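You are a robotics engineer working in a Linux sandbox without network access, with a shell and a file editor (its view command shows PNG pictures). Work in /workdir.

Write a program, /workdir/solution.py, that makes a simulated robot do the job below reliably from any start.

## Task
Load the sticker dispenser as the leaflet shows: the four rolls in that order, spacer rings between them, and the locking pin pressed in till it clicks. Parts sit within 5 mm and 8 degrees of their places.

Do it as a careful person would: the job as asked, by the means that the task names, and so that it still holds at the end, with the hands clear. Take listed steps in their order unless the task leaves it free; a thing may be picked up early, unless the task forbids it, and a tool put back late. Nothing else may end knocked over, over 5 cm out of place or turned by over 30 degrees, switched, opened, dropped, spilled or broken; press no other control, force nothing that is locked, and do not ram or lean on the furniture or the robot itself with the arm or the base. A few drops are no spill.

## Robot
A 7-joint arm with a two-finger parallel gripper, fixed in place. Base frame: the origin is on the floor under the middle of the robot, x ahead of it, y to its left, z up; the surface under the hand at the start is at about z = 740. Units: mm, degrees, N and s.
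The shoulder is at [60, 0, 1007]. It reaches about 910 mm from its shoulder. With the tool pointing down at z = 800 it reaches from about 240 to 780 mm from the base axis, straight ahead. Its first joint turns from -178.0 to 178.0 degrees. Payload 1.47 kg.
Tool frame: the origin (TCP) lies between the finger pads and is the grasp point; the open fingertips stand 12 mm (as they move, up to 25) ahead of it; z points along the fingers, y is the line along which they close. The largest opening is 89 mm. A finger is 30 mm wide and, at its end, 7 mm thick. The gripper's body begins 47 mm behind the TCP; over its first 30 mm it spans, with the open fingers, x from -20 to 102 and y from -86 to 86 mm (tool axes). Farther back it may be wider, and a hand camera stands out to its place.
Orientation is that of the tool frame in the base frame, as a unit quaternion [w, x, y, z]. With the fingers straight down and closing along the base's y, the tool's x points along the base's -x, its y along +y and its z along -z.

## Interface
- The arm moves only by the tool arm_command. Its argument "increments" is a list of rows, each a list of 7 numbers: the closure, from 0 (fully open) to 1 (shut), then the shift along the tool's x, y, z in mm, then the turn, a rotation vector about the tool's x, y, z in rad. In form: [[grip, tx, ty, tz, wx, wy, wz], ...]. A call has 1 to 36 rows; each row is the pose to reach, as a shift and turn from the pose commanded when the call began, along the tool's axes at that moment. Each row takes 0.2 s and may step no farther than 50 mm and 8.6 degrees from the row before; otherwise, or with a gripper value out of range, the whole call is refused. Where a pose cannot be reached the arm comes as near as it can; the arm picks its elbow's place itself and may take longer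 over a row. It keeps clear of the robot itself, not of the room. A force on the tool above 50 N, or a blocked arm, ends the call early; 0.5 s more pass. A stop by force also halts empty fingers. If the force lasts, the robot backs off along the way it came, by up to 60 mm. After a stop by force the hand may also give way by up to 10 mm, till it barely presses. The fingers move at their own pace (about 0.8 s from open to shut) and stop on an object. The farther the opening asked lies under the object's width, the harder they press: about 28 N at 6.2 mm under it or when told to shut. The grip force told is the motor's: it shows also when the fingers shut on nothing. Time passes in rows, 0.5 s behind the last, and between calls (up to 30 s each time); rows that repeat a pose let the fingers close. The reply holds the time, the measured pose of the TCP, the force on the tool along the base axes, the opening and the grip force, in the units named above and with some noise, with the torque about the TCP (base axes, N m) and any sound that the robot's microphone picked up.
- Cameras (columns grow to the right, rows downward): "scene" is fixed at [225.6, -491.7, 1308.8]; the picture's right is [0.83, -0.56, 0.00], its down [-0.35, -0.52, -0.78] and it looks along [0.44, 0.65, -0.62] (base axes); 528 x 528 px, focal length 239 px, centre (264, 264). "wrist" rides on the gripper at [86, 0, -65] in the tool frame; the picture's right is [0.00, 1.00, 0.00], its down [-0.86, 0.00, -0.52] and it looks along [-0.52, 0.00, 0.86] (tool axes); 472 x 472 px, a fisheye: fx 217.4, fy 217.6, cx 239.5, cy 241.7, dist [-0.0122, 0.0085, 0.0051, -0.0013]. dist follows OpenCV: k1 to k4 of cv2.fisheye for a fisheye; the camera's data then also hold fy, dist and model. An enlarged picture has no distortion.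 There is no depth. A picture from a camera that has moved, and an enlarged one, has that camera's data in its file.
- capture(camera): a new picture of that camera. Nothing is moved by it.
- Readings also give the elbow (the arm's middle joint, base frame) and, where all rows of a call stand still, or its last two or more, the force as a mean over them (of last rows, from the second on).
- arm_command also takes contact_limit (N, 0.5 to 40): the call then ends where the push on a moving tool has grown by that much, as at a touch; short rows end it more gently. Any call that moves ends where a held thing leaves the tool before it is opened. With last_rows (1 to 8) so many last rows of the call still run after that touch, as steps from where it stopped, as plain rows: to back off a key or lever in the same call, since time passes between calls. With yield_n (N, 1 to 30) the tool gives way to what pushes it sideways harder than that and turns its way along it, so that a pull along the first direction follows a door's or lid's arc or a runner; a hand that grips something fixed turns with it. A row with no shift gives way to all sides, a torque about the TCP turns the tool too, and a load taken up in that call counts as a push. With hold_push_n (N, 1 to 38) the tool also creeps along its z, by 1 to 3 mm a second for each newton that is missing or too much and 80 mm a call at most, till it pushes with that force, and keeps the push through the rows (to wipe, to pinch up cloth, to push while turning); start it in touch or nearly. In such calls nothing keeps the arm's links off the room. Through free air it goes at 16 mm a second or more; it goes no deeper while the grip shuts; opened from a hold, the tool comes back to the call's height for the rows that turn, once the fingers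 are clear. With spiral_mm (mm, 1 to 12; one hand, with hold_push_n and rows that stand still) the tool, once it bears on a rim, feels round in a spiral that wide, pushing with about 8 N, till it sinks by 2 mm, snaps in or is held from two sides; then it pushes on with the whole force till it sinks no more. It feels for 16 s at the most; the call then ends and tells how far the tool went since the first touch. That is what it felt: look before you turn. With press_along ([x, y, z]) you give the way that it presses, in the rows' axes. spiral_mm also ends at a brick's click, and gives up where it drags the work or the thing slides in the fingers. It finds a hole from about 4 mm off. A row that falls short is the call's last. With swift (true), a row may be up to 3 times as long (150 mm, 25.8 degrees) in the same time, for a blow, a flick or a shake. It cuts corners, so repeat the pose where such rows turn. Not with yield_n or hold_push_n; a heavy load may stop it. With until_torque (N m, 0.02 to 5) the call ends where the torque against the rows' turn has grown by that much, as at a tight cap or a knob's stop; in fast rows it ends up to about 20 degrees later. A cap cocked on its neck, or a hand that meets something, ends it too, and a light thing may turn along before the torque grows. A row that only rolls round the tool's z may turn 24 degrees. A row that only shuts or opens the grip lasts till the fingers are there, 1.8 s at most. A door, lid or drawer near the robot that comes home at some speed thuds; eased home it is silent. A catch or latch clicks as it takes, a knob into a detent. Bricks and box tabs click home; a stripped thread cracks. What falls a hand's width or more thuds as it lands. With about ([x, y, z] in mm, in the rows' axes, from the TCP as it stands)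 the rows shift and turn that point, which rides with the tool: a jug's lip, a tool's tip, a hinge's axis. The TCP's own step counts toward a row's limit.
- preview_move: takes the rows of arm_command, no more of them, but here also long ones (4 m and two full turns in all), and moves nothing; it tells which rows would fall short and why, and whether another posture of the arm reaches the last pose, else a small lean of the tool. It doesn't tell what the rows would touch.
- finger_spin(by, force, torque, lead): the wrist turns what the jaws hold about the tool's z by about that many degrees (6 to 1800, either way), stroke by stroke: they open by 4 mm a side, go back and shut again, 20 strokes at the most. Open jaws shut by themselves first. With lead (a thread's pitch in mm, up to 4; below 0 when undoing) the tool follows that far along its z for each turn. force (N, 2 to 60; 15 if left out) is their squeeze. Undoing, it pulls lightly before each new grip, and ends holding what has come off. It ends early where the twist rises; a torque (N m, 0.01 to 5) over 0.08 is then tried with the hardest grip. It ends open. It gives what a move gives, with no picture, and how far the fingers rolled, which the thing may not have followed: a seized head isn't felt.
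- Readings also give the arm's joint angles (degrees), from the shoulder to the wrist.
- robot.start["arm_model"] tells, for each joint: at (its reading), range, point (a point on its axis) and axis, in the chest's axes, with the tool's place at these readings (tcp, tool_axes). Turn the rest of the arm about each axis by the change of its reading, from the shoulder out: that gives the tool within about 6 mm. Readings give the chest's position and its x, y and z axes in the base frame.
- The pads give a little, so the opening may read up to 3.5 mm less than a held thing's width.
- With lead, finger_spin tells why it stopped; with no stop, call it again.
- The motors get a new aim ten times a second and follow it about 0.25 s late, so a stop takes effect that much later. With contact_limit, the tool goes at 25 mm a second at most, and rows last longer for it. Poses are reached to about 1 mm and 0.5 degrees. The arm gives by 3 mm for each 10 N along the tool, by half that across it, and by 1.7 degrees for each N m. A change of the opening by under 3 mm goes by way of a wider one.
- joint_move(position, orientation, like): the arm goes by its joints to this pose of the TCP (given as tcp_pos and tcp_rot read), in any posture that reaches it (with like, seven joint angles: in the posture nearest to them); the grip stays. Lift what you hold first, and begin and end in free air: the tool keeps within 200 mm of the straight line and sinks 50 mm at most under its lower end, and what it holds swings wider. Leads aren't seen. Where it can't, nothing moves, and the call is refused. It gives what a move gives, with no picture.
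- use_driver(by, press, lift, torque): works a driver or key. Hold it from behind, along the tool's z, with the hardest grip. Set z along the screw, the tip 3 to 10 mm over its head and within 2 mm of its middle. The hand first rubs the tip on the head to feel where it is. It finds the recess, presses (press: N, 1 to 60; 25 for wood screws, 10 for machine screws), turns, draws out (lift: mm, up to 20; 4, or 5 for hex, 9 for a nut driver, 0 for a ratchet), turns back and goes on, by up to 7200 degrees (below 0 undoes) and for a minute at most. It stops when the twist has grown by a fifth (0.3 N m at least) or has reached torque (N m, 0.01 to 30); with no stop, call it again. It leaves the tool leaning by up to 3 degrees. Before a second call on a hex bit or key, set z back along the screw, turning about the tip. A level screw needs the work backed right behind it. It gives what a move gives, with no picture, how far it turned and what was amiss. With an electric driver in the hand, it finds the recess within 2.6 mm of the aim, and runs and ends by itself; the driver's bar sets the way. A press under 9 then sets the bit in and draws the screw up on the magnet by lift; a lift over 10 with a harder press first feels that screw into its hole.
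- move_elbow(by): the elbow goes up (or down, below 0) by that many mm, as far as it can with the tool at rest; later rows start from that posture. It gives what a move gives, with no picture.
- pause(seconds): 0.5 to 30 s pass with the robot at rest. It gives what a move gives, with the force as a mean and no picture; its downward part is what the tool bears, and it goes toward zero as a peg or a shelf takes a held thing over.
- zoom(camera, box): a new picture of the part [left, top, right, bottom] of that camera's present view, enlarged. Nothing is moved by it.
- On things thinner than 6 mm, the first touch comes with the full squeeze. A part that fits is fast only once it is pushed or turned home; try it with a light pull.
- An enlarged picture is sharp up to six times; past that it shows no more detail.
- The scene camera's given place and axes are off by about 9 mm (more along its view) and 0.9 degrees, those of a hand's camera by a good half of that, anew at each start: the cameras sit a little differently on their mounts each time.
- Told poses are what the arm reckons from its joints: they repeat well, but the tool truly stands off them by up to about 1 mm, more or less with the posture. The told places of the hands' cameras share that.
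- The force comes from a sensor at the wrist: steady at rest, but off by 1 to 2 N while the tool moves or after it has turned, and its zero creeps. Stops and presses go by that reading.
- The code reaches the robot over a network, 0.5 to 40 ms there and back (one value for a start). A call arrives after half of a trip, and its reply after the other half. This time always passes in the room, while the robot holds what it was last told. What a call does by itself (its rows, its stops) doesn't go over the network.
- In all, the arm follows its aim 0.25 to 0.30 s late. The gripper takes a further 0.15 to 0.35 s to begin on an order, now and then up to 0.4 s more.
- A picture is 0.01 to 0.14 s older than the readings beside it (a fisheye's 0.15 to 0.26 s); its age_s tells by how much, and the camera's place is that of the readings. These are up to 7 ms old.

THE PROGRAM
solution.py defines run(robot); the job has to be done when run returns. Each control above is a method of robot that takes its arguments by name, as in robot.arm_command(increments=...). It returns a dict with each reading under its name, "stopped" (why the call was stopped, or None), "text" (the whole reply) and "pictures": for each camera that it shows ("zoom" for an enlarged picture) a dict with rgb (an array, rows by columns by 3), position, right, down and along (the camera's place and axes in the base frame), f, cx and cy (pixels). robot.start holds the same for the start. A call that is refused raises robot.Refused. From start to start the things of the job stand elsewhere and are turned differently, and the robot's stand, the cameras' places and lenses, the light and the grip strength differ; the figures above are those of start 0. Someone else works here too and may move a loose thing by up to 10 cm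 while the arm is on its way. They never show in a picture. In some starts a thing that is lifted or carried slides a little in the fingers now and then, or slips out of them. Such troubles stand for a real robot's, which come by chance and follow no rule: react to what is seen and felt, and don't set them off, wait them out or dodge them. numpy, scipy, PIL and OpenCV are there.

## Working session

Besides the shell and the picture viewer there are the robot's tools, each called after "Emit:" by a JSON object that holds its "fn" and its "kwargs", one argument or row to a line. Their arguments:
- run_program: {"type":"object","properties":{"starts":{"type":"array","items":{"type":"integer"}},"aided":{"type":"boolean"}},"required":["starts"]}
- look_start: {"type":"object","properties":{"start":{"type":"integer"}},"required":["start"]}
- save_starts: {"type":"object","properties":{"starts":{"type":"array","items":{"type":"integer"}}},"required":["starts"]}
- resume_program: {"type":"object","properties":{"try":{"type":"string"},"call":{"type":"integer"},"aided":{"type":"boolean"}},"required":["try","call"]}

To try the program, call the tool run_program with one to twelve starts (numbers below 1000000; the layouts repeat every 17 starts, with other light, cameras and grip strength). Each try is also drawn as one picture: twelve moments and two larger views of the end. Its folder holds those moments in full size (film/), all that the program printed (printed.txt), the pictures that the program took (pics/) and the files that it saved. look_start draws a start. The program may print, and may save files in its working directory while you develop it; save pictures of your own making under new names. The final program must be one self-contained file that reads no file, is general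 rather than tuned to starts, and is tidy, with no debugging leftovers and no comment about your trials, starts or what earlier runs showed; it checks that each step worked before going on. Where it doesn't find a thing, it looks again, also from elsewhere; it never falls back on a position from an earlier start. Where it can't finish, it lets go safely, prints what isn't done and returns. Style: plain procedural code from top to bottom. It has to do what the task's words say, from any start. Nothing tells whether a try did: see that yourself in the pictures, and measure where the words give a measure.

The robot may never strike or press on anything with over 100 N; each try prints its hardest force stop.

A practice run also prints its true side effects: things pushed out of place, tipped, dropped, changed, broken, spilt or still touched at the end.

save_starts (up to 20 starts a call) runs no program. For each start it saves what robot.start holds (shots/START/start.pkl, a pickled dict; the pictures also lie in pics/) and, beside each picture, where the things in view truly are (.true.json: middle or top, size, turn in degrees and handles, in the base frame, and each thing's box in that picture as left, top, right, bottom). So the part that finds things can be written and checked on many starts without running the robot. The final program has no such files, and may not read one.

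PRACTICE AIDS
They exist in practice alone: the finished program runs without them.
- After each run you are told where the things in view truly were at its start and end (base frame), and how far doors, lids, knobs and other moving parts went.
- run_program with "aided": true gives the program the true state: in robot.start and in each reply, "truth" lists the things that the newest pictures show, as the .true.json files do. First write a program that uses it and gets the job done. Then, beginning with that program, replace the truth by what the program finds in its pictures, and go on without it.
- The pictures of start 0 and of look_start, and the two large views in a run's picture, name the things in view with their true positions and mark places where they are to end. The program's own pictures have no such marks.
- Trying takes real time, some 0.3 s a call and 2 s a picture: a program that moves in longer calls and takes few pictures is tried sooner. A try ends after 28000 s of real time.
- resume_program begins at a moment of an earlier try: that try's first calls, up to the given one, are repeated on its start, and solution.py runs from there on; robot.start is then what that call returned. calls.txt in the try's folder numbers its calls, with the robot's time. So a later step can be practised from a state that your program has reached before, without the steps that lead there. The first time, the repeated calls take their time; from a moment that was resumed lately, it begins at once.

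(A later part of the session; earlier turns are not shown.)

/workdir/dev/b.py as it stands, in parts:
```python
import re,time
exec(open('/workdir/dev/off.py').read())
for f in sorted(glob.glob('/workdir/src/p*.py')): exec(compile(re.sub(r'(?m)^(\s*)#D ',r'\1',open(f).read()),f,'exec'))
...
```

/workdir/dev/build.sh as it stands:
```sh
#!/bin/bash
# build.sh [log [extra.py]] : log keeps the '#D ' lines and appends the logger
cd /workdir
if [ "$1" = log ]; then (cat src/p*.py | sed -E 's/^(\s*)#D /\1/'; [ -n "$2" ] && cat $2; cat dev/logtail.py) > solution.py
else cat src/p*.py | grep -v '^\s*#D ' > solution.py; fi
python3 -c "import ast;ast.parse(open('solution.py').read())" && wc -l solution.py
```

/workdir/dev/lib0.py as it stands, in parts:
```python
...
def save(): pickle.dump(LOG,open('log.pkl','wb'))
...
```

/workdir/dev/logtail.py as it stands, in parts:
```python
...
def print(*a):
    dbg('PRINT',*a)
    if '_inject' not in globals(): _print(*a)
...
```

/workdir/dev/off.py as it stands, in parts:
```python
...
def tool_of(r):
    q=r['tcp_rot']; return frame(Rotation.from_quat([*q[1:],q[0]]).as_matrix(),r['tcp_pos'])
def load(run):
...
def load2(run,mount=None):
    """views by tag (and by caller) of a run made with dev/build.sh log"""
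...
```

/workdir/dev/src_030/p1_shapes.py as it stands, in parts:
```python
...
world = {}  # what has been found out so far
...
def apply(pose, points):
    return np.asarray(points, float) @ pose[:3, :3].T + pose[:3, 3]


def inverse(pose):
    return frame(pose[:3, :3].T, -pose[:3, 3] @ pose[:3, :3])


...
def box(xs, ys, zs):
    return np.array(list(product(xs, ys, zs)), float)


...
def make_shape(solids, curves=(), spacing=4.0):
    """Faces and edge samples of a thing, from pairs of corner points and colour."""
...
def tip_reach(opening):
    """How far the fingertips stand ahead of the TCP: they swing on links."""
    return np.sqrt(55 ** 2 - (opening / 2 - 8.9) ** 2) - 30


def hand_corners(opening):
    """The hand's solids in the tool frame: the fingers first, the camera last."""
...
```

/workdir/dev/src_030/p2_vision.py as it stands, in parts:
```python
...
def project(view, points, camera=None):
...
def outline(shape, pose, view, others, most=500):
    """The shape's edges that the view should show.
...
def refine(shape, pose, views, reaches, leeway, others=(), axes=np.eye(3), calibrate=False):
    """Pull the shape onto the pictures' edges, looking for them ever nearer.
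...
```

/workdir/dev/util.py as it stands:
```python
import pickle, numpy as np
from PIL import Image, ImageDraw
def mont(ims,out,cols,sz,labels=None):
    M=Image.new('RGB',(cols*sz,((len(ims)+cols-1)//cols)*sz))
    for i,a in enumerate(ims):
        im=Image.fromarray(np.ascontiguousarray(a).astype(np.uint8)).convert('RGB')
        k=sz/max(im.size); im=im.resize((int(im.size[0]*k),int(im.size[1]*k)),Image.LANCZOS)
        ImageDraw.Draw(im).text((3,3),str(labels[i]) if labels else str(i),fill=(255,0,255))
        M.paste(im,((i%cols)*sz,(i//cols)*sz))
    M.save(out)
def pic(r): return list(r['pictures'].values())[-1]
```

```bash
cd /workdir && cat > dev/gripstats.py <<'E'
import pickle,glob,numpy as np,sys
from scipy.spatial.transform import Rotation
rows=[]
for f in sorted(glob.glob('runs/0[123]*/log2.pkl')):
    try: L=pickle.load(open(f,'rb'))['log']
    except Exception as e: continue
    for i,e in enumerate(L):
        st=e.get('stack',[])
        if e['call']=='arm_command' and 'set_opening' in st[:2] and ('close_on' in st or 'pick_up' in st) and e['kw']['increments'][0][0]==1.0 and i+1<len(L) and 'push_home' not in st:
            nx=L[i+1]
            held=nx.get('held')
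            if not held: 
                held=('?',None)
            w,x,y,z=e['tcp_rot']; R=Rotation.from_quat([x,y,z,w]).as_matrix()
            o=e['grip_width']; tip=np.sqrt(55**2-(o/2-8.9)**2)-30
            pts=np.array([[a,b,tip] for a in(-12,12) for b in (-o/2,o/2)])@R.T+e['tcp_pos']
            j=i+1
            while j+1<len(L) and 'pick_up' in L[j+1].get('stack',[]) and 'tcp_pos' in L[j+1]: j+=1
            rows.append((f.split('/')[1],e['n'],held[0],o,pts[:,2].min()-740,np.degrees(np.arccos(-R[2,2])),L[j].get('wrist_force',[0,0,0])[2]-e['wrist_force'][2],L[j].get('grip_width'),j-i,None if held[1] is None else held[1][2,3]))
pickle.dump(rows,open('dev/gripstats.pkl','wb'))
for kind in ('roll','ring'):
    R=[r for r in rows if (r[2].startswith('ring') if kind=='ring' else r[2] in('red','green','blue','yellow')) and r[3]>45]
    print(kind,len(R))
    for nm,k in (('open',3),('tip',4),('dF',6)):
        print(' ',nm,np.percentile([r[k] for r in R],[0,1,5,25,50,75,95,99,100]).round(1))
    med=np.median([r[3] for r in R])
    for r in R:
        if abs(r[3]-med)>0.7 or r[8]>1 or (10<r[4]<13.6): print('   ',r[0],r[1],r[2],np.round(r[3:9],1),np.round(r[9],1))
E
python3 dev/gripstats.py
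```

```text
roll 371
  open [52.4 52.5 52.8 53.2 53.5 53.6 53.8 54.1 58.1]
  tip [ 2.4  3.1  4.3 13.5 14.2 16.8 19.7 22.2 23.2]
  dF [-4.5 -3.7 -3.2 -1.1 -0.6 -0.4  0.   0.3  7.2]
    016_start44 40 blue [53.6 13.4  1.1 -2.8 53.6  1. ] 2.0
    017_start43 66 blue [58.1 22.2 17.9 -1.4 52.9  1. ] 17.0
    017_start43 85 blue [52.5  5.4  1.4 -0.8 52.5  1. ] 2.0
    018_start57 40 blue [53.6 13.   2.1 -0.5 53.6  2. ] 2.0
    018_start57 66 blue [53.6 11.5  4.2 -0.6 53.6  2. ] 9.5
    018_start57 173 red [53.6 12.8  1.5 -2.5 53.6  2. ] 2.0
    018_start57 217 red [53.6 22.1  1.  -0.3 53.6  2. ] 6.0
    018_start57 315 yellow [53.6 20.6  2.2 -0.6 53.6  2. ] 10.0
    018_start57 353 yellow [52.9 19.6  0.9 -0.7 52.9  2. ] 2.0
    018_start57 446 green [53.6 19.6  2.9  0.1 53.6  2. ] 10.0
    018_start57 484 green [52.9 18.2  1.1  0.2 52.9  2. ] 2.0
    018_start58 38 blue [53.5 14.3  1.5 -0.3 53.5  2. ] 2.0
    018_start58 65 blue [54.   3.6 34.9  0.1 54.   2. ] 17.0
    018_start58 85 blue [52.8  5.8  1.5 -0.4 52.8  2. ] 2.0
    018_start58 189 red [53.5 14.3  1.6 -0.7 53.5  2. ] 2.0
    018_start58 227 red [52.8 21.6  1.4  0.  52.8  2. ] 6.0
    018_start58 357 yellow [53.5 18.5  1.3 -0.9  0.   2. ] 6.0
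    018_start58 382 yellow [53.5 15.4  1.1 -0.4 53.5  2. ] 2.0
    018_start58 463 green [53.5 17.8  2.1 -0.1 53.5  2. ] 6.0
    018_start58 506 green [53.3 18.4  1.9 -0.1 53.3  2. ] 2.0
    018_start59 39 blue [53.1 16.  14.4  0.   0.   2. ] 9.0
    018_start59 65 blue [53.6 16.6 15.1 -0.5 53.6  2. ] 9.0
    018_start59 166 red [53.1 17.7 14.5 -2.5  0.   2. ] 9.0
    018_start59 192 red [53.6 19.7 13.5 -0.9 53.6  2. ] 9.0
    018_start61 40 blue [53.6 13.8  1.3 -2.9 53.6  2. ] 2.0
    018_start61 319 red [53.6 16.9  1.3 -0.6 53.6  2. ] 6.0
    018_start61 490 yellow [53.6 14.5  1.1 -0.4 53.6  2. ] 2.0
    018_start61 517 yellow [53.1  8.8  6.9 -0.7 53.1  2. ] 5.5
    018_start61 546 yellow [53.6 19.4  0.6 -0.5 53.6  2. ] 2.0
    018_start61 702 green [53.6 13.9  1.1 -2.7 53.6  2. ] 2.0
    018_start61 765 green [52.8 22.8  1.3 -0.6 52.8  2. ] 6.0
    019_start42 39 blue [53.2 17.5 14.2 -2.3 53.2  2. ] 9.0
    019_start42 104 red [53.2 17.9 14.4 -0.4 53.2  2. ] 9.0
    019_start42 163 yellow [53.2 16.6 13.7 -0.2 53.2  2. ] 9.0
    019_start42 221 green [53.2 17.1 14.6 -1.3 53.2  2. ] 9.0
    019_start43 40 blue [53.6 13.5  1.2 -2.1 53.6  2. ] 2.0
    019_start43 101 red [53.6 13.4  0.9 -0.6 53.6  2. ] 2.0
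    019_start43 205 yellow [53.3 17.8  6.9 -0.4 53.3  2. ] 10.5
    019_start46 39 blue [53.6 14.   0.9 -0.1 53.6  2. ] 2.0
    019_start46 103 red [53.2 15.   5.9 -0.5 53.2  2. ] 6.0
    019_start46 245 yellow [53.2 20.3  6.1 -2.7 53.2  2. ] 10.0
    019_start46 326 green [53.6 18.1  2.3 -0.6 53.6  2. ] 6.0
    019_start48 40 blue [53.6 14.7  1.   0.3 53.6  2. ] 2.0
    019_start48 98 red [53.6 17.3  4.6 -0.3 53.6  2. ] 5.5
    019_start48 155 yellow [53.2 19.   7.6  0.2 53.2  2. ] 10.5
    019_start48 221 green [53.6 17.1  4.4 -0.7 53.6  2. ] 5.5
    019_start56 39 blue [53.5 13.9  1.6 -3.  53.5  2. ] 2.0
    019_start56 102 red [53.5 14.2  1.1 -0.5 53.5  2. ] 2.0
    019_start56 160 yellow [53.5 15.2  0.6 -0.8 53.5  2. ] 2.0
    019_start56 217 green [53.5 14.2  1.7 -0.5 53.5  2. ] 2.0
    019_start61 40 blue [53.6 13.8  1.4 -2.8 53.1  2. ] 2.0
    019_start61 100 red [53.6 14.3  1.1 -2.8 53.6  2. ] 2.0
    019_start61 159 yellow [53.6 13.9  0.7 -0.8 53.6  2. ] 2.0
    019_start61 218 green [53.6 13.9  1.3 -3.  53.6  2. ] 2.0
    019_start62 38 blue [53.5 13.2  1.1 -0.5 53.5  2. ] 2.0
    019_start62 99 red [53.5 14.1  0.9 -0.5 53.5  2. ] 2.0
    019_start62 159 yellow [53.5 14.   1.  -0.9 53.5  2. ] 2.0
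    019_start62 219 green [53.5 13.3  1.2 -0.5 53.5  2. ] 2.0
    019_start63 39 blue [53.6 13.6  1.2 -2.6 53.6  2. ] 2.0
    019_start63 99 red [53.3 15.4  6.1 -0.4 53.3  2. ] 6.0
    019_start63 156 yellow [53.3 15.8  6.2 -2.7 53.3  2. ] 6.0
    019_start63 212 green [53.6 14.1  1.1 -0.6 53.6  2. ] 2.0
    020_start37 38 blue [53.5 12.7  1.6 -0.6 53.5  1. ] 2.0
    020_start37 74 red [53.5 12.5  1.5 -2.6 53.5  1. ] 2.0
    020_start37 149 green [53.5 13.6  1.1 -0.5 53.5  1. ] 2.0
    020_start43 76 red [53.6 13.5  0.9  7.2  0.   1. ] 2.0
    020_start43 151 green [53.6 13.6  1.4 -0.9 53.6  1. ] 2.0
    020_start57 39 blue [53.6 13.1  1.4 -0.8 53.6  1. ] 2.0
    020_start65 41 blue [53.5 13.2  2.4 -0.7 53.5  1. ] 2.0
    020_start66 38 blue [53.7 13.3  1.1 -3.1 53.7  1. ] 2.0
    020_start66 74 red [53.7 13.3  1.4 -3.1 53.7  1. ] 2.0
    020_start66 111 yellow [53.7 13.   1.1 -3.2 53.7  1. ] 2.0
    020_start66 149 green [53.7 13.4  1.3 -0.8 53.7  1. ] 2.0
    021_start43 320 red [52.5  4.1  1.5 -0.5 52.5  1. ] 2.0
    021_start59 237 red [52.8  3.1 54.9 -0.7 52.8  1. ] 10.0
    021_start59 258 red [52.8  7.6 12.8 -0.7 52.8  1. ] 5.0
    021_start59 494 yellow [52.8  7.6 13.2 -0.7 52.8  1. ] 5.0
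    021_start59 756 green [52.8  8.  13.  -0.5 52.8  1. ] 5.0
    021_start61 135 blue [52.5  5.4  1.3 -0.3 52.5  1. ] 2.0
    021_start61 368 red [52.5  5.3  1.2 -0.7 52.5  1. ] 2.0
    021_start61 418 red [52.5  5.8  1.  -0.4 52.5  1. ] 2.0
    021_start61 846 green [52.5  6.2  0.6 -0.5 52.5  1. ] 2.0
    021_start65 67 blue [54.  12.3  1.9 -0.3 54.   1. ] 2.0
    021_start65 471 yellow [53.5 16.7 55.1 -0.5 53.5  3. ] 10.0
    021_start66 38 blue [53.7 13.2  1.1 -0.1  0.   1. ] 2.0
    021_start66 261 red [52.4  5.2  1.2 -0.8 52.4  1. ] 2.0
    021_start66 571 green [53.7 17.  56.  -2.9 53.7  3. ] 10.0
    021_start66 594 green [52.8  5.6  1.  -0.6 52.8  1. ] 2.0
    021_start67 1191 green [54.1 11.8 13.6  0.  54.1  1. ] 17.0
    022_start37 38 blue [53.5 12.7  1.2  0.  53.5  1. ] 2.0
    022_start37 76 red [53.5 12.9  1.3 -0.4 53.5  1. ] 2.0
    022_start37 115 yellow [53.5 13.4  1.1 -0.6 53.5  1. ] 2.0
    022_start37 154 green [53.5 12.6  1.3 -3.4 53.5  1. ] 2.0
    022_start57 39 blue [53.6 13.2  1.4 -3.2 53.6  1. ] 2.0
    022_start57 116 yellow [53.6 13.5  1.4 -1.1 53.6  1. ] 2.0
    022_start65 41 blue [53.5 12.   1.7 -3.4 53.5  1. ] 2.0
    022_start66 38 blue [53.7 13.5  1.5 -1.2 53.7  1. ] 2.0
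    022_start66 114 yellow [53.7 13.2  1.5 -2.9 53.7  1. ] 2.0
    022_start66 152 green [53.7 13.5  1.2 -1.  53.7  1. ] 2.0
    023_start71 102 red [53.5 13.6  0.9 -1.4 53.5  1. ] 2.0
    023_start74 39 blue [53.6 13.1  1.6 -2.5 53.6  1. ] 2.0
    023_start74 241 green [53.6 13.2  1.4 -0.6 53.6  1. ] 2.0
    023_start75 39 blue [53.6 13.6  1.6 -3.2 53.6  1. ] 2.0
    023_start75 321 green [52.7  3.3 56.3 -1.2 52.7  1. ] 10.0
    023_start75 349 green [52.7  3.  55.1 -0.5 52.7  1. ] 10.0
    023_start75 369 green [52.4  4.2  1.4 -0.4 52.4  1. ] 2.0
    023_start81 39 blue [53.7 13.5  1.5 -0.5 53.7  1. ] 2.0
    023_start81 104 red [53.7 13.5  1.1 -0.5 53.7  1. ] 2.0
    024_start92 94 red [53.6 13.5  1.  -0.5 53.6  1. ] 2.0
    024_start92 152 yellow [53.6 13.6  0.  -2.8 53.6  1. ] 2.0
    024_start92 204 green [53.6 13.6  1.6 -3.  53.6  1. ] 2.0
    024_start94 80 blue [52.8 23.2  1.3 -0.1 70.8  4. ] 6.0
    024_start94 110 blue [52.8 21.5  1.5  0.  70.8  4. ] 6.0
    024_start94 128 blue [53.5 21.3 12.  -0.5 53.5  2. ] 10.0
    024_start94 253 yellow [52.8 15.3 11.8 -0.6 52.8  1. ] 10.0
    025_start102 82 blue [53.5 13.6  1.  -3.1 53.5  1. ] 2.0
    025_start102 119 blue [52.8  3.  55.  -0.6  0.   1. ] 10.0
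    025_start102 170 blue [52.5  3.6  1.4 -0.3 52.5  1. ] 2.0
    025_start102 210 blue [52.8 10.4 61.6 -0.3 52.8  1. ] 17.0
    025_start102 229 blue [52.5  4.3  1.  -1.4 52.5  1. ] 2.0
    025_start111 237 red [52.4  4.7  1.  -0.9 52.4  1. ] 2.0
    025_start111 329 red [52.4  4.3  1.1 -0.6 52.4  1. ] 2.0
    026_start113 39 blue [53.5 13.4  1.1 -0.5 53.5  1. ] 2.0
    026_start113 148 red [53.5 13.5  0.9 -1.  53.5  1. ] 2.0
    026_start113 330 green [53.5 13.3  0.7 -0.3 53.5  1. ] 2.0
    026_start115 39 blue [54.4 15.4  0.4 -0.4 54.4  1. ] 2.0
    026_start115 63 blue [52.7  4.8  1.1 -0.7 52.7  1. ] 2.0
    026_start115 93 blue [52.7 21.8  1.2 -0.6 52.7  1. ] 6.0
    026_start115 332 yellow [52.7  5.6  0.9 -0.6 52.7  1. ] 2.0
    029_start134 39 blue [53.6 13.4  0.9 -3.2 53.6  1. ] 2.0
    029_start134 96 red [53.6 13.2  0.3 -0.5 52.9  1. ] 2.0
    029_start134 177 yellow [53.6 13.   0.7 -3.4 53.6  1. ] 2.0
    029_start134 230 green [53.6 13.2  0.6 -2.8 53.6  1. ] 2.0
    031_start148 43 blue [56.2 14.6  1.3 -0.4 50.   2. ] 2.0
ring 259
  open [56.2 56.6 57.1 57.5 57.6 57.7 57.8 58.1 58.1]
  tip [ 2.4  2.6  5.6 16.2 17.2 17.8 19.2 22.5 28.1]
  dF [-3.4 -2.8 -2.3 -0.6 -0.4 -0.2  0.1  0.3  0.7]
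    018_start57 99 ring 1 [57.5 16.8  0.5  0.2 57.5  2. ] 2.0
    018_start57 142 ring 1 [56.4 21.6  0.3  0.4 56.4  2. ] 2.0
    018_start57 246 ring 2 [57.5 17.6  0.5 -0.9 57.5  2. ] 2.0
    018_start57 288 ring 2 [57.3 22.4  0.2 -0.8 57.3  2. ] 2.0
    018_start57 382 ring 3 [57.5 15.9 11.9 -0.7 57.5  2. ] 4.2
    018_start57 419 ring 3 [56.8 21.9  0.3  0.2 56.8  2. ] 2.0
    018_start58 117 ring 1 [57.6 17.5  0.1 -0.3 57.6  2. ] 2.0
    018_start58 157 ring 1 [56.9 22.7  0.4  0.3 56.9  2. ] 2.0
    018_start58 256 ring 2 [57.6 18.   0.  -0.8 57.6  2. ] 2.0
    018_start58 320 ring 2 [57.6 15.8 54.8 -3.1 57.6  2. ] 15.0
    018_start58 409 ring 3 [57.6 15.2 11.9 -1.2 57.6  2. ] 4.2
    018_start58 436 ring 3 [56.4  9.   0.2  0.  56.4  2. ] 2.0
    018_start59 96 ring 1 [57.6 16.5 11.8  0.1 57.6  2. ] -0.2
    018_start59 135 ring 1 [57.6 28.1 11.8 -0.2 57.6  2. ] 7.8
    018_start59 223 ring 2 [57.6 16.4 11.8  0.1 57.6  2. ] -0.2
    018_start59 253 ring 2 [57.6 15.3 17.7 -0.1 57.6  2. ] -1.3
    018_start59 283 ring 2 [56.8  3.1 54.8 -2.7 56.8  2. ] 15.0
    018_start61 121 ring 1 [57.6 17.9  0.4  0.1 57.6  2. ] 2.0
    018_start61 148 ring 1 [57.6 17.1  0.4  0.3  0.   2. ] 2.0
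    018_start61 375 ring 2 [57.6 18.8  0.6 -2.6 57.6  2. ] 2.0
    019_start42 74 ring 1 [57.6 15.9 11.6 -0.4 57.6  2. ] -0.2
    019_start42 135 ring 2 [57.6 16.2 11.6 -0.9 57.6  2. ] -0.2
    019_start42 193 ring 3 [57.6 15.5 17.6 -0.3 57.6  2. ] -1.3
    019_start43 69 ring 1 [57.7 17.1  0.1 -0.5 57.7  2. ] 2.0
    019_start43 131 ring 2 [57.7 17.8  0.1 -0.3 57.7  2. ] 2.0
    019_start43 175 ring 2 [57.7 16.4  0.5 -0.3 57.7  2. ] 2.0
    019_start46 71 ring 1 [57.6 17.1  0.2  0.  57.6  2. ] 2.0
    019_start46 133 ring 2 [57.6 18.2  0.2 -0.1 57.6  2. ] 2.0
    019_start46 161 ring 2 [57.6  5.7  6.7 -0.4 57.6  4. ] 17.0
    019_start46 214 ring 2 [57.6 17.6  0.5 -0.4 57.6  2. ] 2.0
    019_start46 273 ring 3 [57.2  2.6 54.5 -0.2 57.2  2. ] 17.0
    019_start46 295 ring 3 [56.8  9.1  0.2 -0.8 56.8  2. ] 2.0
    019_start48 69 ring 1 [57.6 17.7  6.7 -0.2 57.6  2. ] 0.9
    019_start48 127 ring 2 [57.6 17.2  6.6 -0.3 57.6  2. ] 0.9
    019_start48 192 ring 3 [57.2 17.8  8.7 -0.6 57.2  2. ] 4.9
    019_start56 68 ring 1 [57.6 18.8  0.4  0.2 57.6  2. ] 2.0
    019_start56 131 ring 2 [57.6 18.6  0.6 -0.3 57.6  2. ] 2.0
    019_start56 188 ring 3 [57.6 18.8  0.4 -0.1 57.6  2. ] 2.0
    019_start61 71 ring 1 [57.6 16.7  0.6 -0.3 57.6  2. ] 2.0
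    019_start61 131 ring 2 [57.6 16.9  0.7 -0.5 57.6  2. ] 2.0
    019_start61 188 ring 3 [57.6 17.1  0.6 -0.1 57.6  2. ] 2.0
    019_start62 67 ring 1 [57.8 17.5  0.7 -0.2 57.8  2. ] 2.0
    019_start62 131 ring 2 [57.8 18.1  0.9 -0.1 57.8  2. ] 2.0
    019_start62 188 ring 3 [57.8 17.4  0.3 -0.3 57.8  2. ] 2.0
    019_start63 70 ring 1 [57.6 17.7  0.3 -0.5 57.6  2. ] 2.0
    019_start63 128 ring 2 [57.6 17.6  0.2 -0.1 57.6  2. ] 2.0
    019_start63 184 ring 3 [57.6 18.3  0.8 -0.4 57.6  2. ] 2.0
    021_start59 341 ring 2 [57.6 15.8 54.9 -0.2 57.6  3. ] 17.0
    021_start61 199 ring 1 [57.9 16.1 55.1 -2.7 57.9  3. ] 17.0
    021_start61 731 ring 3 [57.6  4.3  6.4  0.   0.   3. ] 13.0
    021_start65 208 ring 1 [56.8 24.9  0.4 -0.6 56.8  1. ] 6.0
    021_start65 366 ring 2 [56.8 10.6  8.7 -0.4 56.8  1. ] 4.9
    021_start66 379 ring 2 [57.2 10.3  0.3 -0.2 57.2  1. ] 2.0
    023_start83 244 ring 3 [57.1 12.5 12.  -0.7 57.1  1. ] 10.0
    026_start114 394 ring 2 [57.  15.6 55.  -2.8 75.1  4. ] 17.0
    026_start114 496 ring 2 [56.2  6.  12.  -0.2 56.2  1. ] -0.2/workdir/dev/gripstats.py:19: RuntimeWarning: invalid value encountered in arccos
  rows.append((f.split('/')[1],e['n'],held[0],o,pts[:,2].min()-740,np.degrees(np.arccos(-R[2,2])),L[j].get('wrist_force',[0,0,0])[2]-e['wrist_force'][2],L[j].get('grip_width'),j-i,None if held[1] is None else held[1][2,3]))
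```

```bash
cd /workdir && grep -H "calibrated" runs/02[2-9]*/mylog.txt runs/031*/mylog.txt | sed 's/runs.//;s/.mylog.txt//' | cut -c1-150; grep -n "calibrated" src/*.py; cat dev/off.py | head -80
```

```text
022_start37:[23] calibrated [0.72 0.8  0.95 0.89 0.83] [ -0.85   0.96 -13.1 ] [565.95  -9.68 739.58] -23.01
022_start43:[25] calibrated [0.84 0.82 0.94 0.79 0.79] [-4.4  -1.09  4.24] [ 463.36 -414.07  740.1 ] -20.47
022_start57:[23] calibrated [0.79 0.72 0.87 0.81 0.88] [ 6.45  2.38 -3.4 ] [ 628.03 -214.58  739.57] -151.62
022_start59:[24] calibrated [0.88 0.74 0.87 0.89 0.78] [-1.36  0.5   4.16] [677.85 203.66 740.27] 26.70
022_start61:[24] calibrated [0.96 0.69 0.89 0.93 0.89] [-0.3  -2.92 -2.88] [ 407.25 -354.59  740.11] -108.07
022_start64:[23] calibrated [0.82 0.77 0.92 0.87 0.78] [-0.15 -5.34  3.57] [624.25  77.92 739.95] -145.79
022_start65:[26] calibrated [0.79 0.79 0.95 0.86 0.8 ] [-0.13  5.41  0.3 ] [ 439.48 -495.72  739.38] -78.89
022_start66:[23] calibrated [0.89 0.8  0.96 0.86 0.88] [ 0.35 -2.07  1.39] [626.94  50.81 739.7 ] 18.54
023_start68:[23] calibrated [0.87 0.91 0.8  0.94 0.93] [-3.47  2.41 -0.41] [555.47  69.5  740.15] -111.67
023_start69:[26] calibrated [0.95 0.91 0.83 0.87 0.87] [-3.15 -1.78  8.06] [ 502.31 -437.32  740.33] -145.68
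023_start70:[25] calibrated [0.77 0.87 0.88 0.97 0.9 ] [ 5.3  -1.56  2.55] [520.89 152.21 740.05] 174.86
023_start71:[23] calibrated [0.66 0.78 0.93 0.85 0.84] [-3.59 -2.99 -4.08] [566.41  -8.03 740.01] -22.54
023_start72:[24] calibrated [0.87 0.73 0.91 0.92 0.89] [-3.6   0.14 12.95] [564.36 182.41 740.28] 163.95
023_start74:[23] calibrated [0.82 0.82 0.87 0.87 0.88] [ 0.48 -0.27  0.81] [ 628.2  -215.36  739.71] -151.55
023_start75:[24] calibrated [0.77 0.85 0.86 0.94 0.9 ] [ -0.66   0.25 -11.55] [646.49 130.32 739.68] -110.94
023_start81:[24] calibrated [0.8  0.9  0.94 0.84 0.7 ] [1.46 2.13 4.87] [623.48  78.18 739.61] -146.03
023_start83:[23] calibrated [0.88 0.87 0.95 0.89 0.8 ] [4.64 1.53 0.19] [628.4   49.69 739.91] 18.47
023_start84:[24] calibrated [0.76 0.77 0.94 0.88 0.81] [ 1.47 -3.99 12.19] [ 567.63 -406.58  740.4 ] -174.18
024_start100:[23] calibrated [0.88 0.82 0.94 0.93 0.85] [2.56 5.11 3.36] [626.95  51.05 740.25] 18.38
024_start86:[26] calibrated [0.94 0.93 0.87 0.65 0.86] [3.82 0.1  0.58] [ 500.9  -436.09  740.46] -145.88
024_start90:[24] calibrated [0.92 0.91 0.82 0.18 0.89] [-0.69  7.66 -0.13] [ 632.04 -341.39  739.86] -139.93
024_start90:[46] calibrated [0.88 0.92 0.93 0.92 0.93] [-1.04  7.91 -0.86] [ 632.1  -341.37  740.52] -139.73
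024_start92:[24] calibrated [0.67 0.81 0.94 0.93 0.94] [-0.74 -1.49 -8.13] [645.43 129.17 740.09] -110.79
024_start93:[24] calibrated [0.9  0.92 0.93 0.81 0.8 ] [-2.85  2.13  4.03] [677.86 202.07 740.6 ] 26.45
024_start94:[24] calibrated [0.85 0.8  0.94 0.88 0.75] [-2.64 -4.29 -8.67] [ 463.15 -414.66  740.11] -20.24
024_start95:[23] calibrated [0.95 0.75 0.9  0.92 0.92] [1.64 3.31 2.61] [ 405.81 -355.46  740.27] -108.17
024_start96:[23] calibrated [0.84 0.9  0.92 0.81 0.89] [ 1.23 -0.3  12.78] [531.39   8.8  740.57] 34.27
024_start97:[24] calibrated [0.87 0.88 0.91 0.85 0.79] [-3.28  3.99 -6.93] [ 579.09 -381.5   740.68] -8.05
024_start99:[26] calibrated [0.81 0.85 0.92 0.54 0.82] [ 3.05 -2.15 -3.  ] [ 439.48 -497.21  740.51] -79.43
025_start102:[25] calibrated [0.89 0.92 0.92 0.87 0.93] [3.17 4.08 3.45] [554.54  69.46 739.71] -111.81
025_start103:[31] calibrated [0.95 0.93 0.9  0.96 0.89] [ 1.66 -0.43  3.93] [ 501.93 -435.94  740.34] -145.52
025_start110:[26] calibrated [0.88 0.82 0.95 0.9  0.71] [-2.95  0.99  1.28] [679.04 203.58 740.6 ] 26.79
025_start111:[31] calibrated [0.94 0.86 0.94 0.88 0.82] [ 0.42 -1.92  1.81] [ 462.82 -415.29  740.03] -20.34
026_start112:[25] calibrated [0.98 0.7  0.92 0.89 0.96] [0.19 2.83 7.57] [ 406.24 -355.67  740.05] -108.48
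026_start113:[25] calibrated [0.89 0.87 0.9  0.91 0.91] [-1.79  3.18  5.73] [531.8   10.52 739.95] 34.11
026_start114:[29] calibrated [0.89 0.86 0.9  0.85 0.76] [ -4.06  -2.43 -10.25] [ 580.85 -382.31  740.  ] -8.19
026_start115:[25] calibrated [0.74 0.76 0.92 0.77 0.81] [-1.12 -0.87 -2.62] [622.84  77.67 740.38] -146.10
029_start134:[25] calibrated [0.94 0.84 0.96 0.92 0.84] [ 1.28 -4.92 -1.05] [628.42  51.23 739.37] 18.78
029_start143:[26] calibrated [0.79 0.87 0.85 0.91 0.92] [ 0.41 -0.48 -5.11] [647.48 131.1  740.34] -110.39
031_start148:[29] calibrated [0.86 0.85 0.63 0.8  0.71] [ 6.22  0.09 -1.99] [ 581.9  -381.07  740.74] -8.13
src/p5_job.py:49:    #D dbg('calibrated', np.array(shares), (inverse(told) @ world["mount"])[:3, 3], pose[:3, 3], bearing(pose[:, 0]))
# offline helpers: load the sources and logs
import sys,pickle,time,numpy as np
sys.path.insert(0,'/workdir/dev')
from util import mont,pic
import os
for f in sorted(os.listdir('/workdir/src')):
    if f.startswith('p') and f.endswith('.py'): exec(compile(open('/workdir/src/'+f).read(),f,'exec'))
np.set_printoptions(precision=2,suppress=True,linewidth=170)
def tool_of(r):
    q=r['tcp_rot']; return frame(Rotation.from_quat([*q[1:],q[0]]).as_matrix(),r['tcp_pos'])
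def load(run):
    L=pickle.load(open(f'/workdir/runs/{run}/log.pkl','rb')); s=L[0][1]; world.clear()
    world['told mount']=world['mount']=inverse(tool_of(s))@camera_pose(s['pictures']['wrist']); world['table']=740.; world['places']={}
    V={}
    for t,r in L[1:]:
        if t=='scene' or 'last' not in r: continue
        v=make_view(pic(r),r['last']['grip_width']); v['truth']=r.get('truth'); v['rgb']=pic(r)['rgb']; V.setdefault(t,[]).append(v)
    learn_table_colour((V.get('survey') or list(V.values())[0])[0]['image'])
    return V
def true_pose(t):
    c=np.array(t['centre']); n=t['name']; R=turn(Z*t['yaw'])
    if 'dispenser' in n or 'cradle' in n: return frame(R,[c[0],c[1],740])
    if 'leaflet' in n: return frame(R,[c[0],c[1],740]-R[:,1]*92)
    if 'pin' in n:
        ax=-(R@turn(X*t['tilt']))[:,2]; return along(ax,c-21.5*ax)
    return frame(turn(Z*(t['yaw']+90)),c)
def kind(t):
    n=t['name']; return {'sticker dispenser':'dispenser','spacer ring':'ring','locking pin':'pin','roll cradle':'cradle','spacer cradle':None}.get(n,n.split()[0])
def things(v,k): return [true_pose(t) for t in v['truth'] if kind(t)==k]
def draw(v,*items,k=2):
    im=cv2.resize(v['rgb'],None,fx=k,fy=k,interpolation=cv2.INTER_CUBIC)
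    for it in items:
        P=outline(SHAPES[it[0]],it[1],v,it[2] if len(it)>2 else ())[0]
        for q in project(v,P): cv2.circle(im,tuple(int(round(x)) for x in ((q+.5)*k-.5)*4),7,(255,0,255),-1,cv2.LINE_AA,2)
    return im
RUNS=['009_start%d'%s for s in (1,2,3,7,9,10,11,15)]
import json,glob
def start_truth(run):
    n=int(run.split('start')[1])%17
    T=json.load(open(glob.glob(f'/workdir/shots/{n}/pics/*scene.true.json')[0]))
    T=T if isinstance(T,list) else T['things']
    return T
def err(p,t): 
    if p is None: return None
    d=inverse(t)@p; return np.r_[d[:3,3],turn_of(d[:3,:3])].round(1)
def tr(run,k): return [true_pose(t) for t in start_truth(run) if kind(t)==k]
from PIL import Image
def load2(run,mount=None):
    """views by tag (and by caller) of a run made with dev/build.sh log"""
    D=pickle.load(open(f'/workdir/runs/{run}/log2.pkl','rb')); world.clear()
    world.update({'told mount':D['told'],'mount':D['told'] if mount is None else mount,'table':740.,'places':{}})
    files=sorted((f for f in glob.glob(f'/workdir/runs/{run}/pics/*.png') if '/000_' not in f),key=lambda f:int(os.path.basename(f).split('_')[0]))
    V={}; world['log']=D['log']; [e['stack'].extend(['']*3) for e in D['log']]; T=list(D['start'].get('truth') or [])
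    for e in D['log']:
        for k,p in e['pics'].items():
            if e['call'] not in('capture','zoom'): continue
            p=dict(p); p['rgb']=np.array(Image.open(files.pop(0)).convert('RGB'))
            v=make_view(p,e['opening']); v.update(rgb=p['rgb'],truth=e.get('truth'),e=e,n=e['n']); V.setdefault(e['tag'] or e['stack'][1],[]).append(v); V.setdefault('all',[]).append(v)
    learn_table_colour(V['all'][0]['image'])
    return V
def tr2(V,k):
    out=[]
    for v in V['all']:
        for p in things(v,k):
            if all(distance(p,q)>5 for q in out): out.append(p)
    return out
RUNS2=['011_start1','011_start9']+['012_start%d'%s for s in (20,24,27,28,29,31,32,22,33,25)]
def dbg(*a): print(*[round(float(x),2) if isinstance(x,float) else x for x in a])
def derr(p,t):
    d=inverse(t)@p; a=d[:3,0]*np.sign(d[0,0]); return np.r_[d[:3,3],np.degrees(a[1:])].round(1)
```

```bash
cd /workdir && python3 - <<'E'
import pickle,numpy as np,glob
for f in ['runs/031_start148','runs/029_start134','runs/029_start143','runs/026_start114','runs/024_start97']:
    d=pickle.load(open(f+'/log2.pkl','rb'))
    s=d['start']
    print(f,{k:s[k] for k in s if k in('tcp_pos','chest position','chest axes','joint angles','elbow')})
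    print(d['told'].round(3)[:3]); print(d['log'][-1]['mount'].round(3)[:3])
    print([ (e['chest position'],e['chest axes'][2]) for e in d['log'] if 'chest position' in e][40:42])
print(s.keys())
E
```

```text
runs/031_start148 {'tcp_pos': [386.5, 64.6, 1107.5], 'joint angles': [79.8, -45.5, -42.3, 118.0, -28.9, 97.6, -137.4], 'elbow': [62.0, -184.9, 1239.9], 'chest position': [0.1, -0.0, 1006.9], 'chest axes': [[1.0, 0.0, 0.0], [0.0, 1.0, 0.0], [0.0, 0.0, 1.0]]}
[[ 0.0000e+00 -8.5700e-01 -5.1500e-01  8.5743e+01]
 [ 1.0000e+00 -0.0000e+00  1.0000e-03  1.0000e-03]
 [-1.0000e-03 -5.1500e-01  8.5700e-01 -6.4645e+01]]
[[-2.0000e-03 -8.6100e-01 -5.0900e-01  8.6696e+01]
 [ 1.0000e+00 -1.0000e-03 -2.0000e-03  6.2160e+00]
 [ 1.0000e-03 -5.0900e-01  8.6100e-01 -6.6401e+01]]
[([0.1, -0.0, 1006.9], [0.0, 0.0, 1.0]), ([0.1, -0.0, 1006.9], [0.0, 0.0, 1.0])]
runs/029_start134 {'tcp_pos': [358.5, 293.0, 1085.6], 'joint angles': [41.9, -11.7, 2.3, 110.0, 0.5, 81.7, -135.8], 'elbow': [52.0, -3.9, 1305.0], 'chest position': [-0.1, -0.1, 1007.0], 'chest axes': [[1.0, -0.0004, 0.0], [0.0004, 1.0, 0.0], [0.0, 0.0, 1.0]]}
[[ 1.0000e-03 -8.5600e-01 -5.1700e-01  8.5371e+01]
 [ 1.0000e+00  1.0000e-03 -0.0000e+00 -1.1300e-01]
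 [ 1.0000e-03 -5.1700e-01  8.5600e-01 -6.4671e+01]]
[[ 3.0000e-03 -8.5700e-01 -5.1600e-01  9.0126e+01]
 [ 1.0000e+00  0.0000e+00  6.0000e-03  1.1630e+00]
 [-5.0000e-03 -5.1600e-01  8.5700e-01 -6.3024e+01]]
[([-0.1, -0.1, 1007.0], [0.0, 0.0, 1.0]), ([-0.1, -0.1, 1007.0], [0.0, 0.0, 1.0])]
runs/029_start143 {'tcp_pos': [301.7, 423.3, 1032.9], 'joint angles': [60.4, 1.6, -0.2, 104.3, 0.2, 74.1, -119.8], 'elbow': [90.1, 53.2, 1297.8], 'chest position': [0.1, 0.1, 1007.0], 'chest axes': [[1.0, -0.0004, 0.0], [0.0004, 1.0, 0.0], [0.0, 0.0, 1.0]]}
[[-1.0000e-03 -8.5500e-01 -5.1800e-01  8.5930e+01]
 [ 1.0000e+00 -1.0000e-03 -1.0000e-03  5.3000e-01]
 [ 0.0000e+00 -5.1800e-01  8.5500e-01 -6.4727e+01]]
[[ 7.0000e-03 -8.5600e-01 -5.1700e-01  8.8985e+01]
 [ 1.0000e+00  9.0000e-03 -0.0000e+00  9.4000e-01]
 [ 5.0000e-03 -5.1700e-01  8.5600e-01 -6.8855e+01]]
[([0.1, 0.1, 1007.0], [0.0, 0.0, 1.0]), ([0.1, 0.1, 1007.0], [0.0, 0.0, 1.0])]
runs/026_start114 {'tcp_pos': [454.6, 89.0, 1013.9], 'joint angles': [55.4, -18.3, -37.8, 123.7, -11.7, 71.2, -157.2], 'elbow': [56.9, -62.0, 1298.0], 'chest position': [0.2, 0.0, 1006.9], 'chest axes': [[1.0, 0.0, 0.0], [0.0, 1.0, 0.0], [0.0, 0.0, 1.0]]}
[[ 2.0000e-03 -8.5600e-01 -5.1700e-01  8.5571e+01]
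 [ 1.0000e+00  2.0000e-03  1.0000e-03 -1.0000e-01]
 [ 0.0000e+00 -5.1700e-01  8.5600e-01 -6.4571e+01]]
[[ 2.0000e-03 -8.5800e-01 -5.1300e-01  9.2938e+01]
 [ 1.0000e+00  5.0000e-03 -5.0000e-03 -4.1730e+00]
 [ 7.0000e-03 -5.1300e-01  8.5800e-01 -7.2091e+01]]
[([0.2, 0.0, 1006.9], [0.0, 0.0, 1.0]), ([0.2, 0.0, 1006.9], [0.0, 0.0, 1.0])]
runs/024_start97 {'tcp_pos': [137.9, -399.7, 1068.1], 'joint angles': [-78.5, -14.0, -0.4, 114.9, -0.1, 79.0, 101.2], 'elbow': [56.0, 18.9, 1304.1], 'chest position': [0.2, 0.0, 1007.1], 'chest axes': [[1.0, 0.0, 0.0], [0.0, 1.0, 0.0], [0.0, 0.0, 1.0]]}
[[-1.00e-03 -8.56e-01 -5.18e-01  8.68e+01]
 [ 1.00e+00 -1.00e-03 -1.00e-03  4.00e-01]
 [ 1.00e-03 -5.18e-01  8.56e-01 -6.45e+01]]
[[-4.0000e-03 -8.5100e-01 -5.2400e-01  8.6974e+01]
 [ 1.0000e+00 -7.0000e-03  3.0000e-03 -2.8750e+00]
 [-6.0000e-03 -5.2400e-01  8.5100e-01 -7.2499e+01]]
[([0.2, 0.0, 1007.1], [0.0, 0.0, 1.0]), ([0.2, 0.0, 1007.1], [0.0, 0.0, 1.0])]
dict_keys(['stopped', 'text', 'time', 'tcp_pos', 'tcp_rot', 'wrist_force', 'ft_torque', 'grip_width', 'grip_force', 'joint angles', 'elbow', 'chest position', 'chest axes', 'truth', 'arm_model'])
```

```bash
cd /workdir && cat > /tmp/fo.py <<'E'
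exec(open('/workdir/dev/off.py').read())
ims=[]
for run in ['031_start148','029_start134','026_start114','024_start97','024_start96','026_start112']:
    V=load2(run); world['mount']=world['log'][-1]['mount']
    v=V['survey'][2]
    k=4; im=cv2.resize(v['rgb'],None,fx=k,fy=k,interpolation=cv2.INTER_CUBIC)
    hc=hand_corners(v['e']['opening'])
    sh=make_shape([(hc[0],''),(hc[3],'')],spacing=2)
    v['hand']=[]
    P=outline(sh,v['tool'],v,())[0]
    for q in project(v,P): cv2.circle(im,tuple(int(round(x)) for x in ((q+.5)*k-.5)*4),7,(255,0,255),-1,cv2.LINE_AA,2)
    im=im[260*k:360*k,100*k:380*k].copy(); cv2.putText(im,run,(400,30),0,1,(255,255,255),2)
    ims.append(cv2.resize(im,None,fx=.85,fy=.85))
Image.fromarray(np.vstack([np.hstack(ims[i:i+2]) for i in (0,2,4)])).save('/tmp/fo.png')
E
python3 /tmp/fo.py
```

```text
(no output)
```

View /tmp/fo.png

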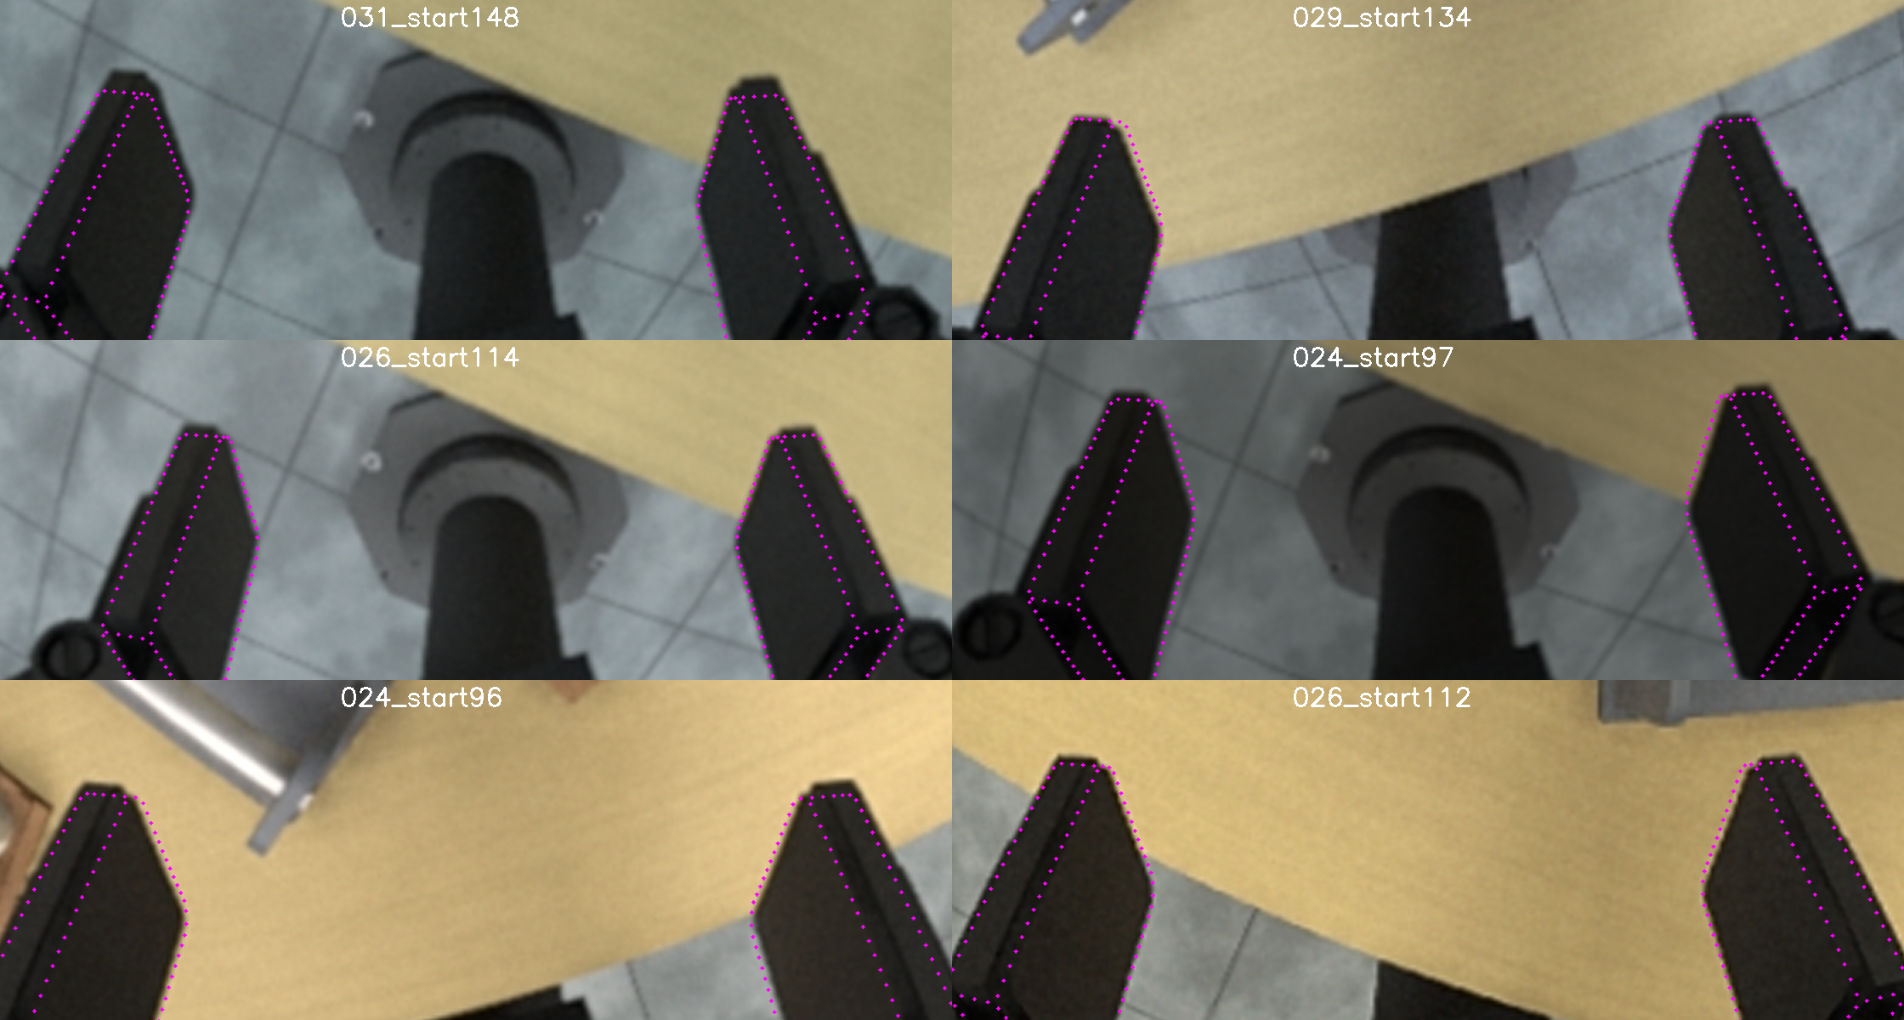

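```bash
cd /workdir && cat > /tmp/fo2.py <<'E'
exec(open('/workdir/dev/off.py').read())
from multiprocessing import Pool
def job(run):
    try: V=load2(run)
    except Exception as e: return None
    if 'survey' not in V or 'calibrate' not in V: return None
    world['mount']=world['log'][-1]['mount']
    out=[]
    for v in V['survey'][:5]:
        hc=hand_corners(v['e']['opening'])
        sh=make_shape([(hc[0],''),(hc[3],'')],spacing=1.5)
        keep=sh['edges'][:,0,2]>tip_reach(v['e']['opening'])-28
        sh['edges']=sh['edges'][keep]; sh['colours']=sh['colours'][keep]
        v['hand']=[]
        fit=refine(sh,v['tool'],[v],(6,4,3,2,1.5,1),(5,5,5,0,0,0),axes=v['tool'][:3,:3])
        out.append((inverse(v['tool'])@fit)[:3,3])
    out=np.array(out)
    L=world['log']; press=[]
    for e in L:
        if 'press_pin' in e['stack'] and 'feel' in e['stack'] and e['call']=='arm_command':
            t=tool_of(e); tips=apply(t,box((-12,12),(-7,7),(tip_reach(0),)))
            press.append((round(tips[:,2].min()-e['places']['dispenser'][2,3],1),round(e['wrist_force'][2],1),round(np.degrees(np.arccos(-t[2,2])))))
    return run,np.median(out,0),out.std(0),L[-1]['places']['dispenser'][2,3],press
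runs=[os.path.basename(os.path.dirname(f)) for f in sorted(glob.glob('/workdir/runs/0[23]*/log2.pkl'))]
with Pool(os.cpu_count()) as p: R=[r for r in p.map(job,runs) if r]
for r in R: print(*r[:3],round(r[3],2),[tuple(map(float,x)) for x in r[4]])
A=np.array([r[1] for r in R]); print(A.mean(0),A.std(0))
E
nproc; python3 /tmp/fo2.py 2>&1 | tail -80
```

```text
2
020_start37 [ 0.24 -0.32 -1.89] [0.12 0.04 0.1 ] 739.63 []
020_start43 [ 1.31  0.35 -0.7 ] [0.06 0.02 0.02] 739.39 []
020_start57 [ 1.15  0.62 -2.46] [0.05 0.04 0.02] 739.76 []
020_start59 [ 1.35  0.12 -1.33] [0.08 0.01 0.01] 740.17 []
020_start61 [ 0.82  0.   -1.14] [0.05 0.01 0.02] 740.26 []
020_start64 [ 0.16  0.31 -1.38] [0.13 0.02 0.01] 740.2 []
020_start65 [ 0.66  0.56 -2.14] [0.06 0.03 0.06] 740.12 []
020_start66 [ 0.98  0.5  -1.1 ] [0.08 0.02 0.01] 739.49 []
021_start43 [ 1.31  0.42 -1.08] [0.05 0.02 0.03] 739.77 [(122.8, 13.3, 0.0)]
021_start59 [ 1.19  0.35 -1.02] [0.08 0.02 0.02] 739.83 [(122.6, 10.6, 8.0)]
021_start61 [ 0.78  0.08 -0.86] [0.07 0.01 0.02] 740.07 [(123.2, 1.0, 0.0)]
021_start65 [ 0.63  0.94 -1.46] [0.06 0.04 0.16] 740.04 [(121.5, 10.7, 0.0)]
021_start66 [ 1.08  0.45 -1.3 ] [0.07 0.02 0.01] 739.79 [(122.7, 13.4, 1.0)]
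021_start67 [ 0.15 -0.61 -0.73] [0.64 0.03 0.02] 739.7 [(123.5, 2.1, 0.0)]
022_start37 [ 0.24 -0.29 -1.77] [0.12 0.03 0.05] 739.58 []
022_start43 [ 1.21  0.48 -1.51] [0.06 0.02 0.02] 740.1 []
022_start57 [ 1.17  0.71 -2.57] [0.05 0.04 0.02] 739.57 []
022_start59 [ 1.3   0.3  -1.39] [0.1  0.01 0.03] 740.27 []
022_start61 [ 0.8   0.05 -0.92] [0.05 0.02 0.03] 740.11 []
022_start64 [ 0.03  0.17 -1.  ] [0.59 0.03 0.02] 739.95 []
022_start65 [ 1.12  0.85 -1.23] [0.05 0.03 0.04] 739.38 []
022_start66 [ 1.2   0.54 -1.21] [0.07 0.03 0.01] 739.7 []
023_start68 [ 1.08 -0.73 -1.61] [0.08 0.02 0.03] 740.15 [(122.9, 1.3, 0.0)]
023_start69 [ 0.79 -1.03 -1.35] [0.06 0.01 0.01] 740.33 [(122.5, 12.7, 0.0)]
023_start70 [ 0.46 -1.02 -1.61] [0.06 0.02 0.01] 740.05 [(122.7, 1.1, 0.0)]
023_start71 [ 0.62 -1.04 -1.68] [0.12 0.02 0.03] 740.01 [(123.2, 1.3, 0.0)]
023_start72 [ 0.08 -0.42 -1.61] [0.06 0.03 0.02] 740.28 [(122.6, 2.0, 0.0)]
023_start74 [ 1.07 -0.81 -2.04] [0.02 0.03 0.03] 739.71 [(122.4, 12.2, 1.0)]
023_start75 [ 1.47  0.61 -1.83] [0.1  0.03 0.04] 739.68 [(122.9, 1.2, 0.0)]
023_start81 [ 0.33  0.01 -1.23] [0.08 0.02 0.03] 739.61 [(123.0, 0.2, 0.0)]
023_start83 [ 0.52 -0.64 -1.49] [0.06 0.04 0.04] 739.91 [(123.1, 1.9, 0.0)]
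023_start84 [ 1.38  0.2  -2.01] [0.21 0.06 0.02] 740.4 [(133.1, 0.6, 0.0), (122.2, 19.2, 1.0)]
024_start100 [ 1.84  0.12 -1.38] [0.02 0.02 0.02] 740.25 [(122.7, 2.1, 0.0)]
024_start86 [ 1.01  0.86 -1.3 ] [0.06 0.03 0.03] 740.46 [(122.8, 1.1, 0.0)]
024_start90 [ 0.55 -0.48 -1.17] [0.04 0.02 0.02] 740.52 [(122.8, 13.4, 0.0)]
024_start92 [ 1.72 -0.16 -1.44] [0.02 0.03 0.03] 740.09 [(122.8, 1.3, 0.0)]
024_start93 [ 0.19 -0.38 -1.81] [0.07 0.01 0.03] 740.6 [(132.4, 1.2, 8.0), (121.1, 15.2, 9.0)]
024_start94 [ 1.14 -0.73 -1.07] [0.09 0.02 0.02] 740.11 [(123.1, 1.8, 0.0)]
024_start95 [ 1.79 -0.64 -1.27] [0.07 0.02 0.02] 740.27 [(122.8, 0.4, 0.0)]
024_start96 [ 1.55  0.08 -1.19] [0.06 0.02 0.02] 740.57 [(123.0, 0.4, 0.0)]
024_start97 [ 1.42  0.08 -1.66] [0.04 0.02 0.03] 740.68 [(122.2, 10.5, 1.0)]
024_start99 [ 1.96  0.5  -1.73] [0.04 0.02 0.03] 740.51 [(122.9, 0.9, 0.0)]
025_start102 [ 1.85  0.32 -1.1 ] [0.04 0.02 0.06] 740.0 []
025_start103 [ 1.28  0.08 -1.22] [0.09 0.03 0.02] 740.0 [(123.0, 13.8, 1.0)]
025_start110 [ 0.36  0.34 -0.95] [0.05 0.02 0.03] 740.0 []
025_start111 [ 1.77 -0.64 -1.1 ] [0.07 0.02 0.02] 740.0 []
026_start112 [ 0.74  0.15 -1.21] [0.06 0.01 0.02] 740.0 [(122.6, 0.7, 0.0)]
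026_start113 [ 1.28  0.57 -1.46] [0.06 0.02 0.02] 740.0 [(122.3, 1.4, 0.0)]
026_start114 [ 0.42 -0.19 -0.33] [0.06 0.02 0.03] 740.0 [(123.5, 12.2, 1.0)]
026_start115 [ 1.67  0.46 -1.37] [0.04 0.03 0.03] 740.0 [(123.2, 1.1, 0.0)]
029_start134 [-0.13 -0.25 -1.03] [0.1  0.02 0.04] 739.37 [(123.1, 13.5, 1.0)]
029_start143 [ 0.14  0.17 -1.44] [0.03 0.02 0.03] 740.34 [(131.6, 0.7, 0.0), (123.5, 1.7, 1.0)]
031_start148 [0.5  0.46 2.15] [0.06 0.02 0.05] 740.74 []
[ 0.94  0.05 -1.32] [0.55 0.52 0.63]
```

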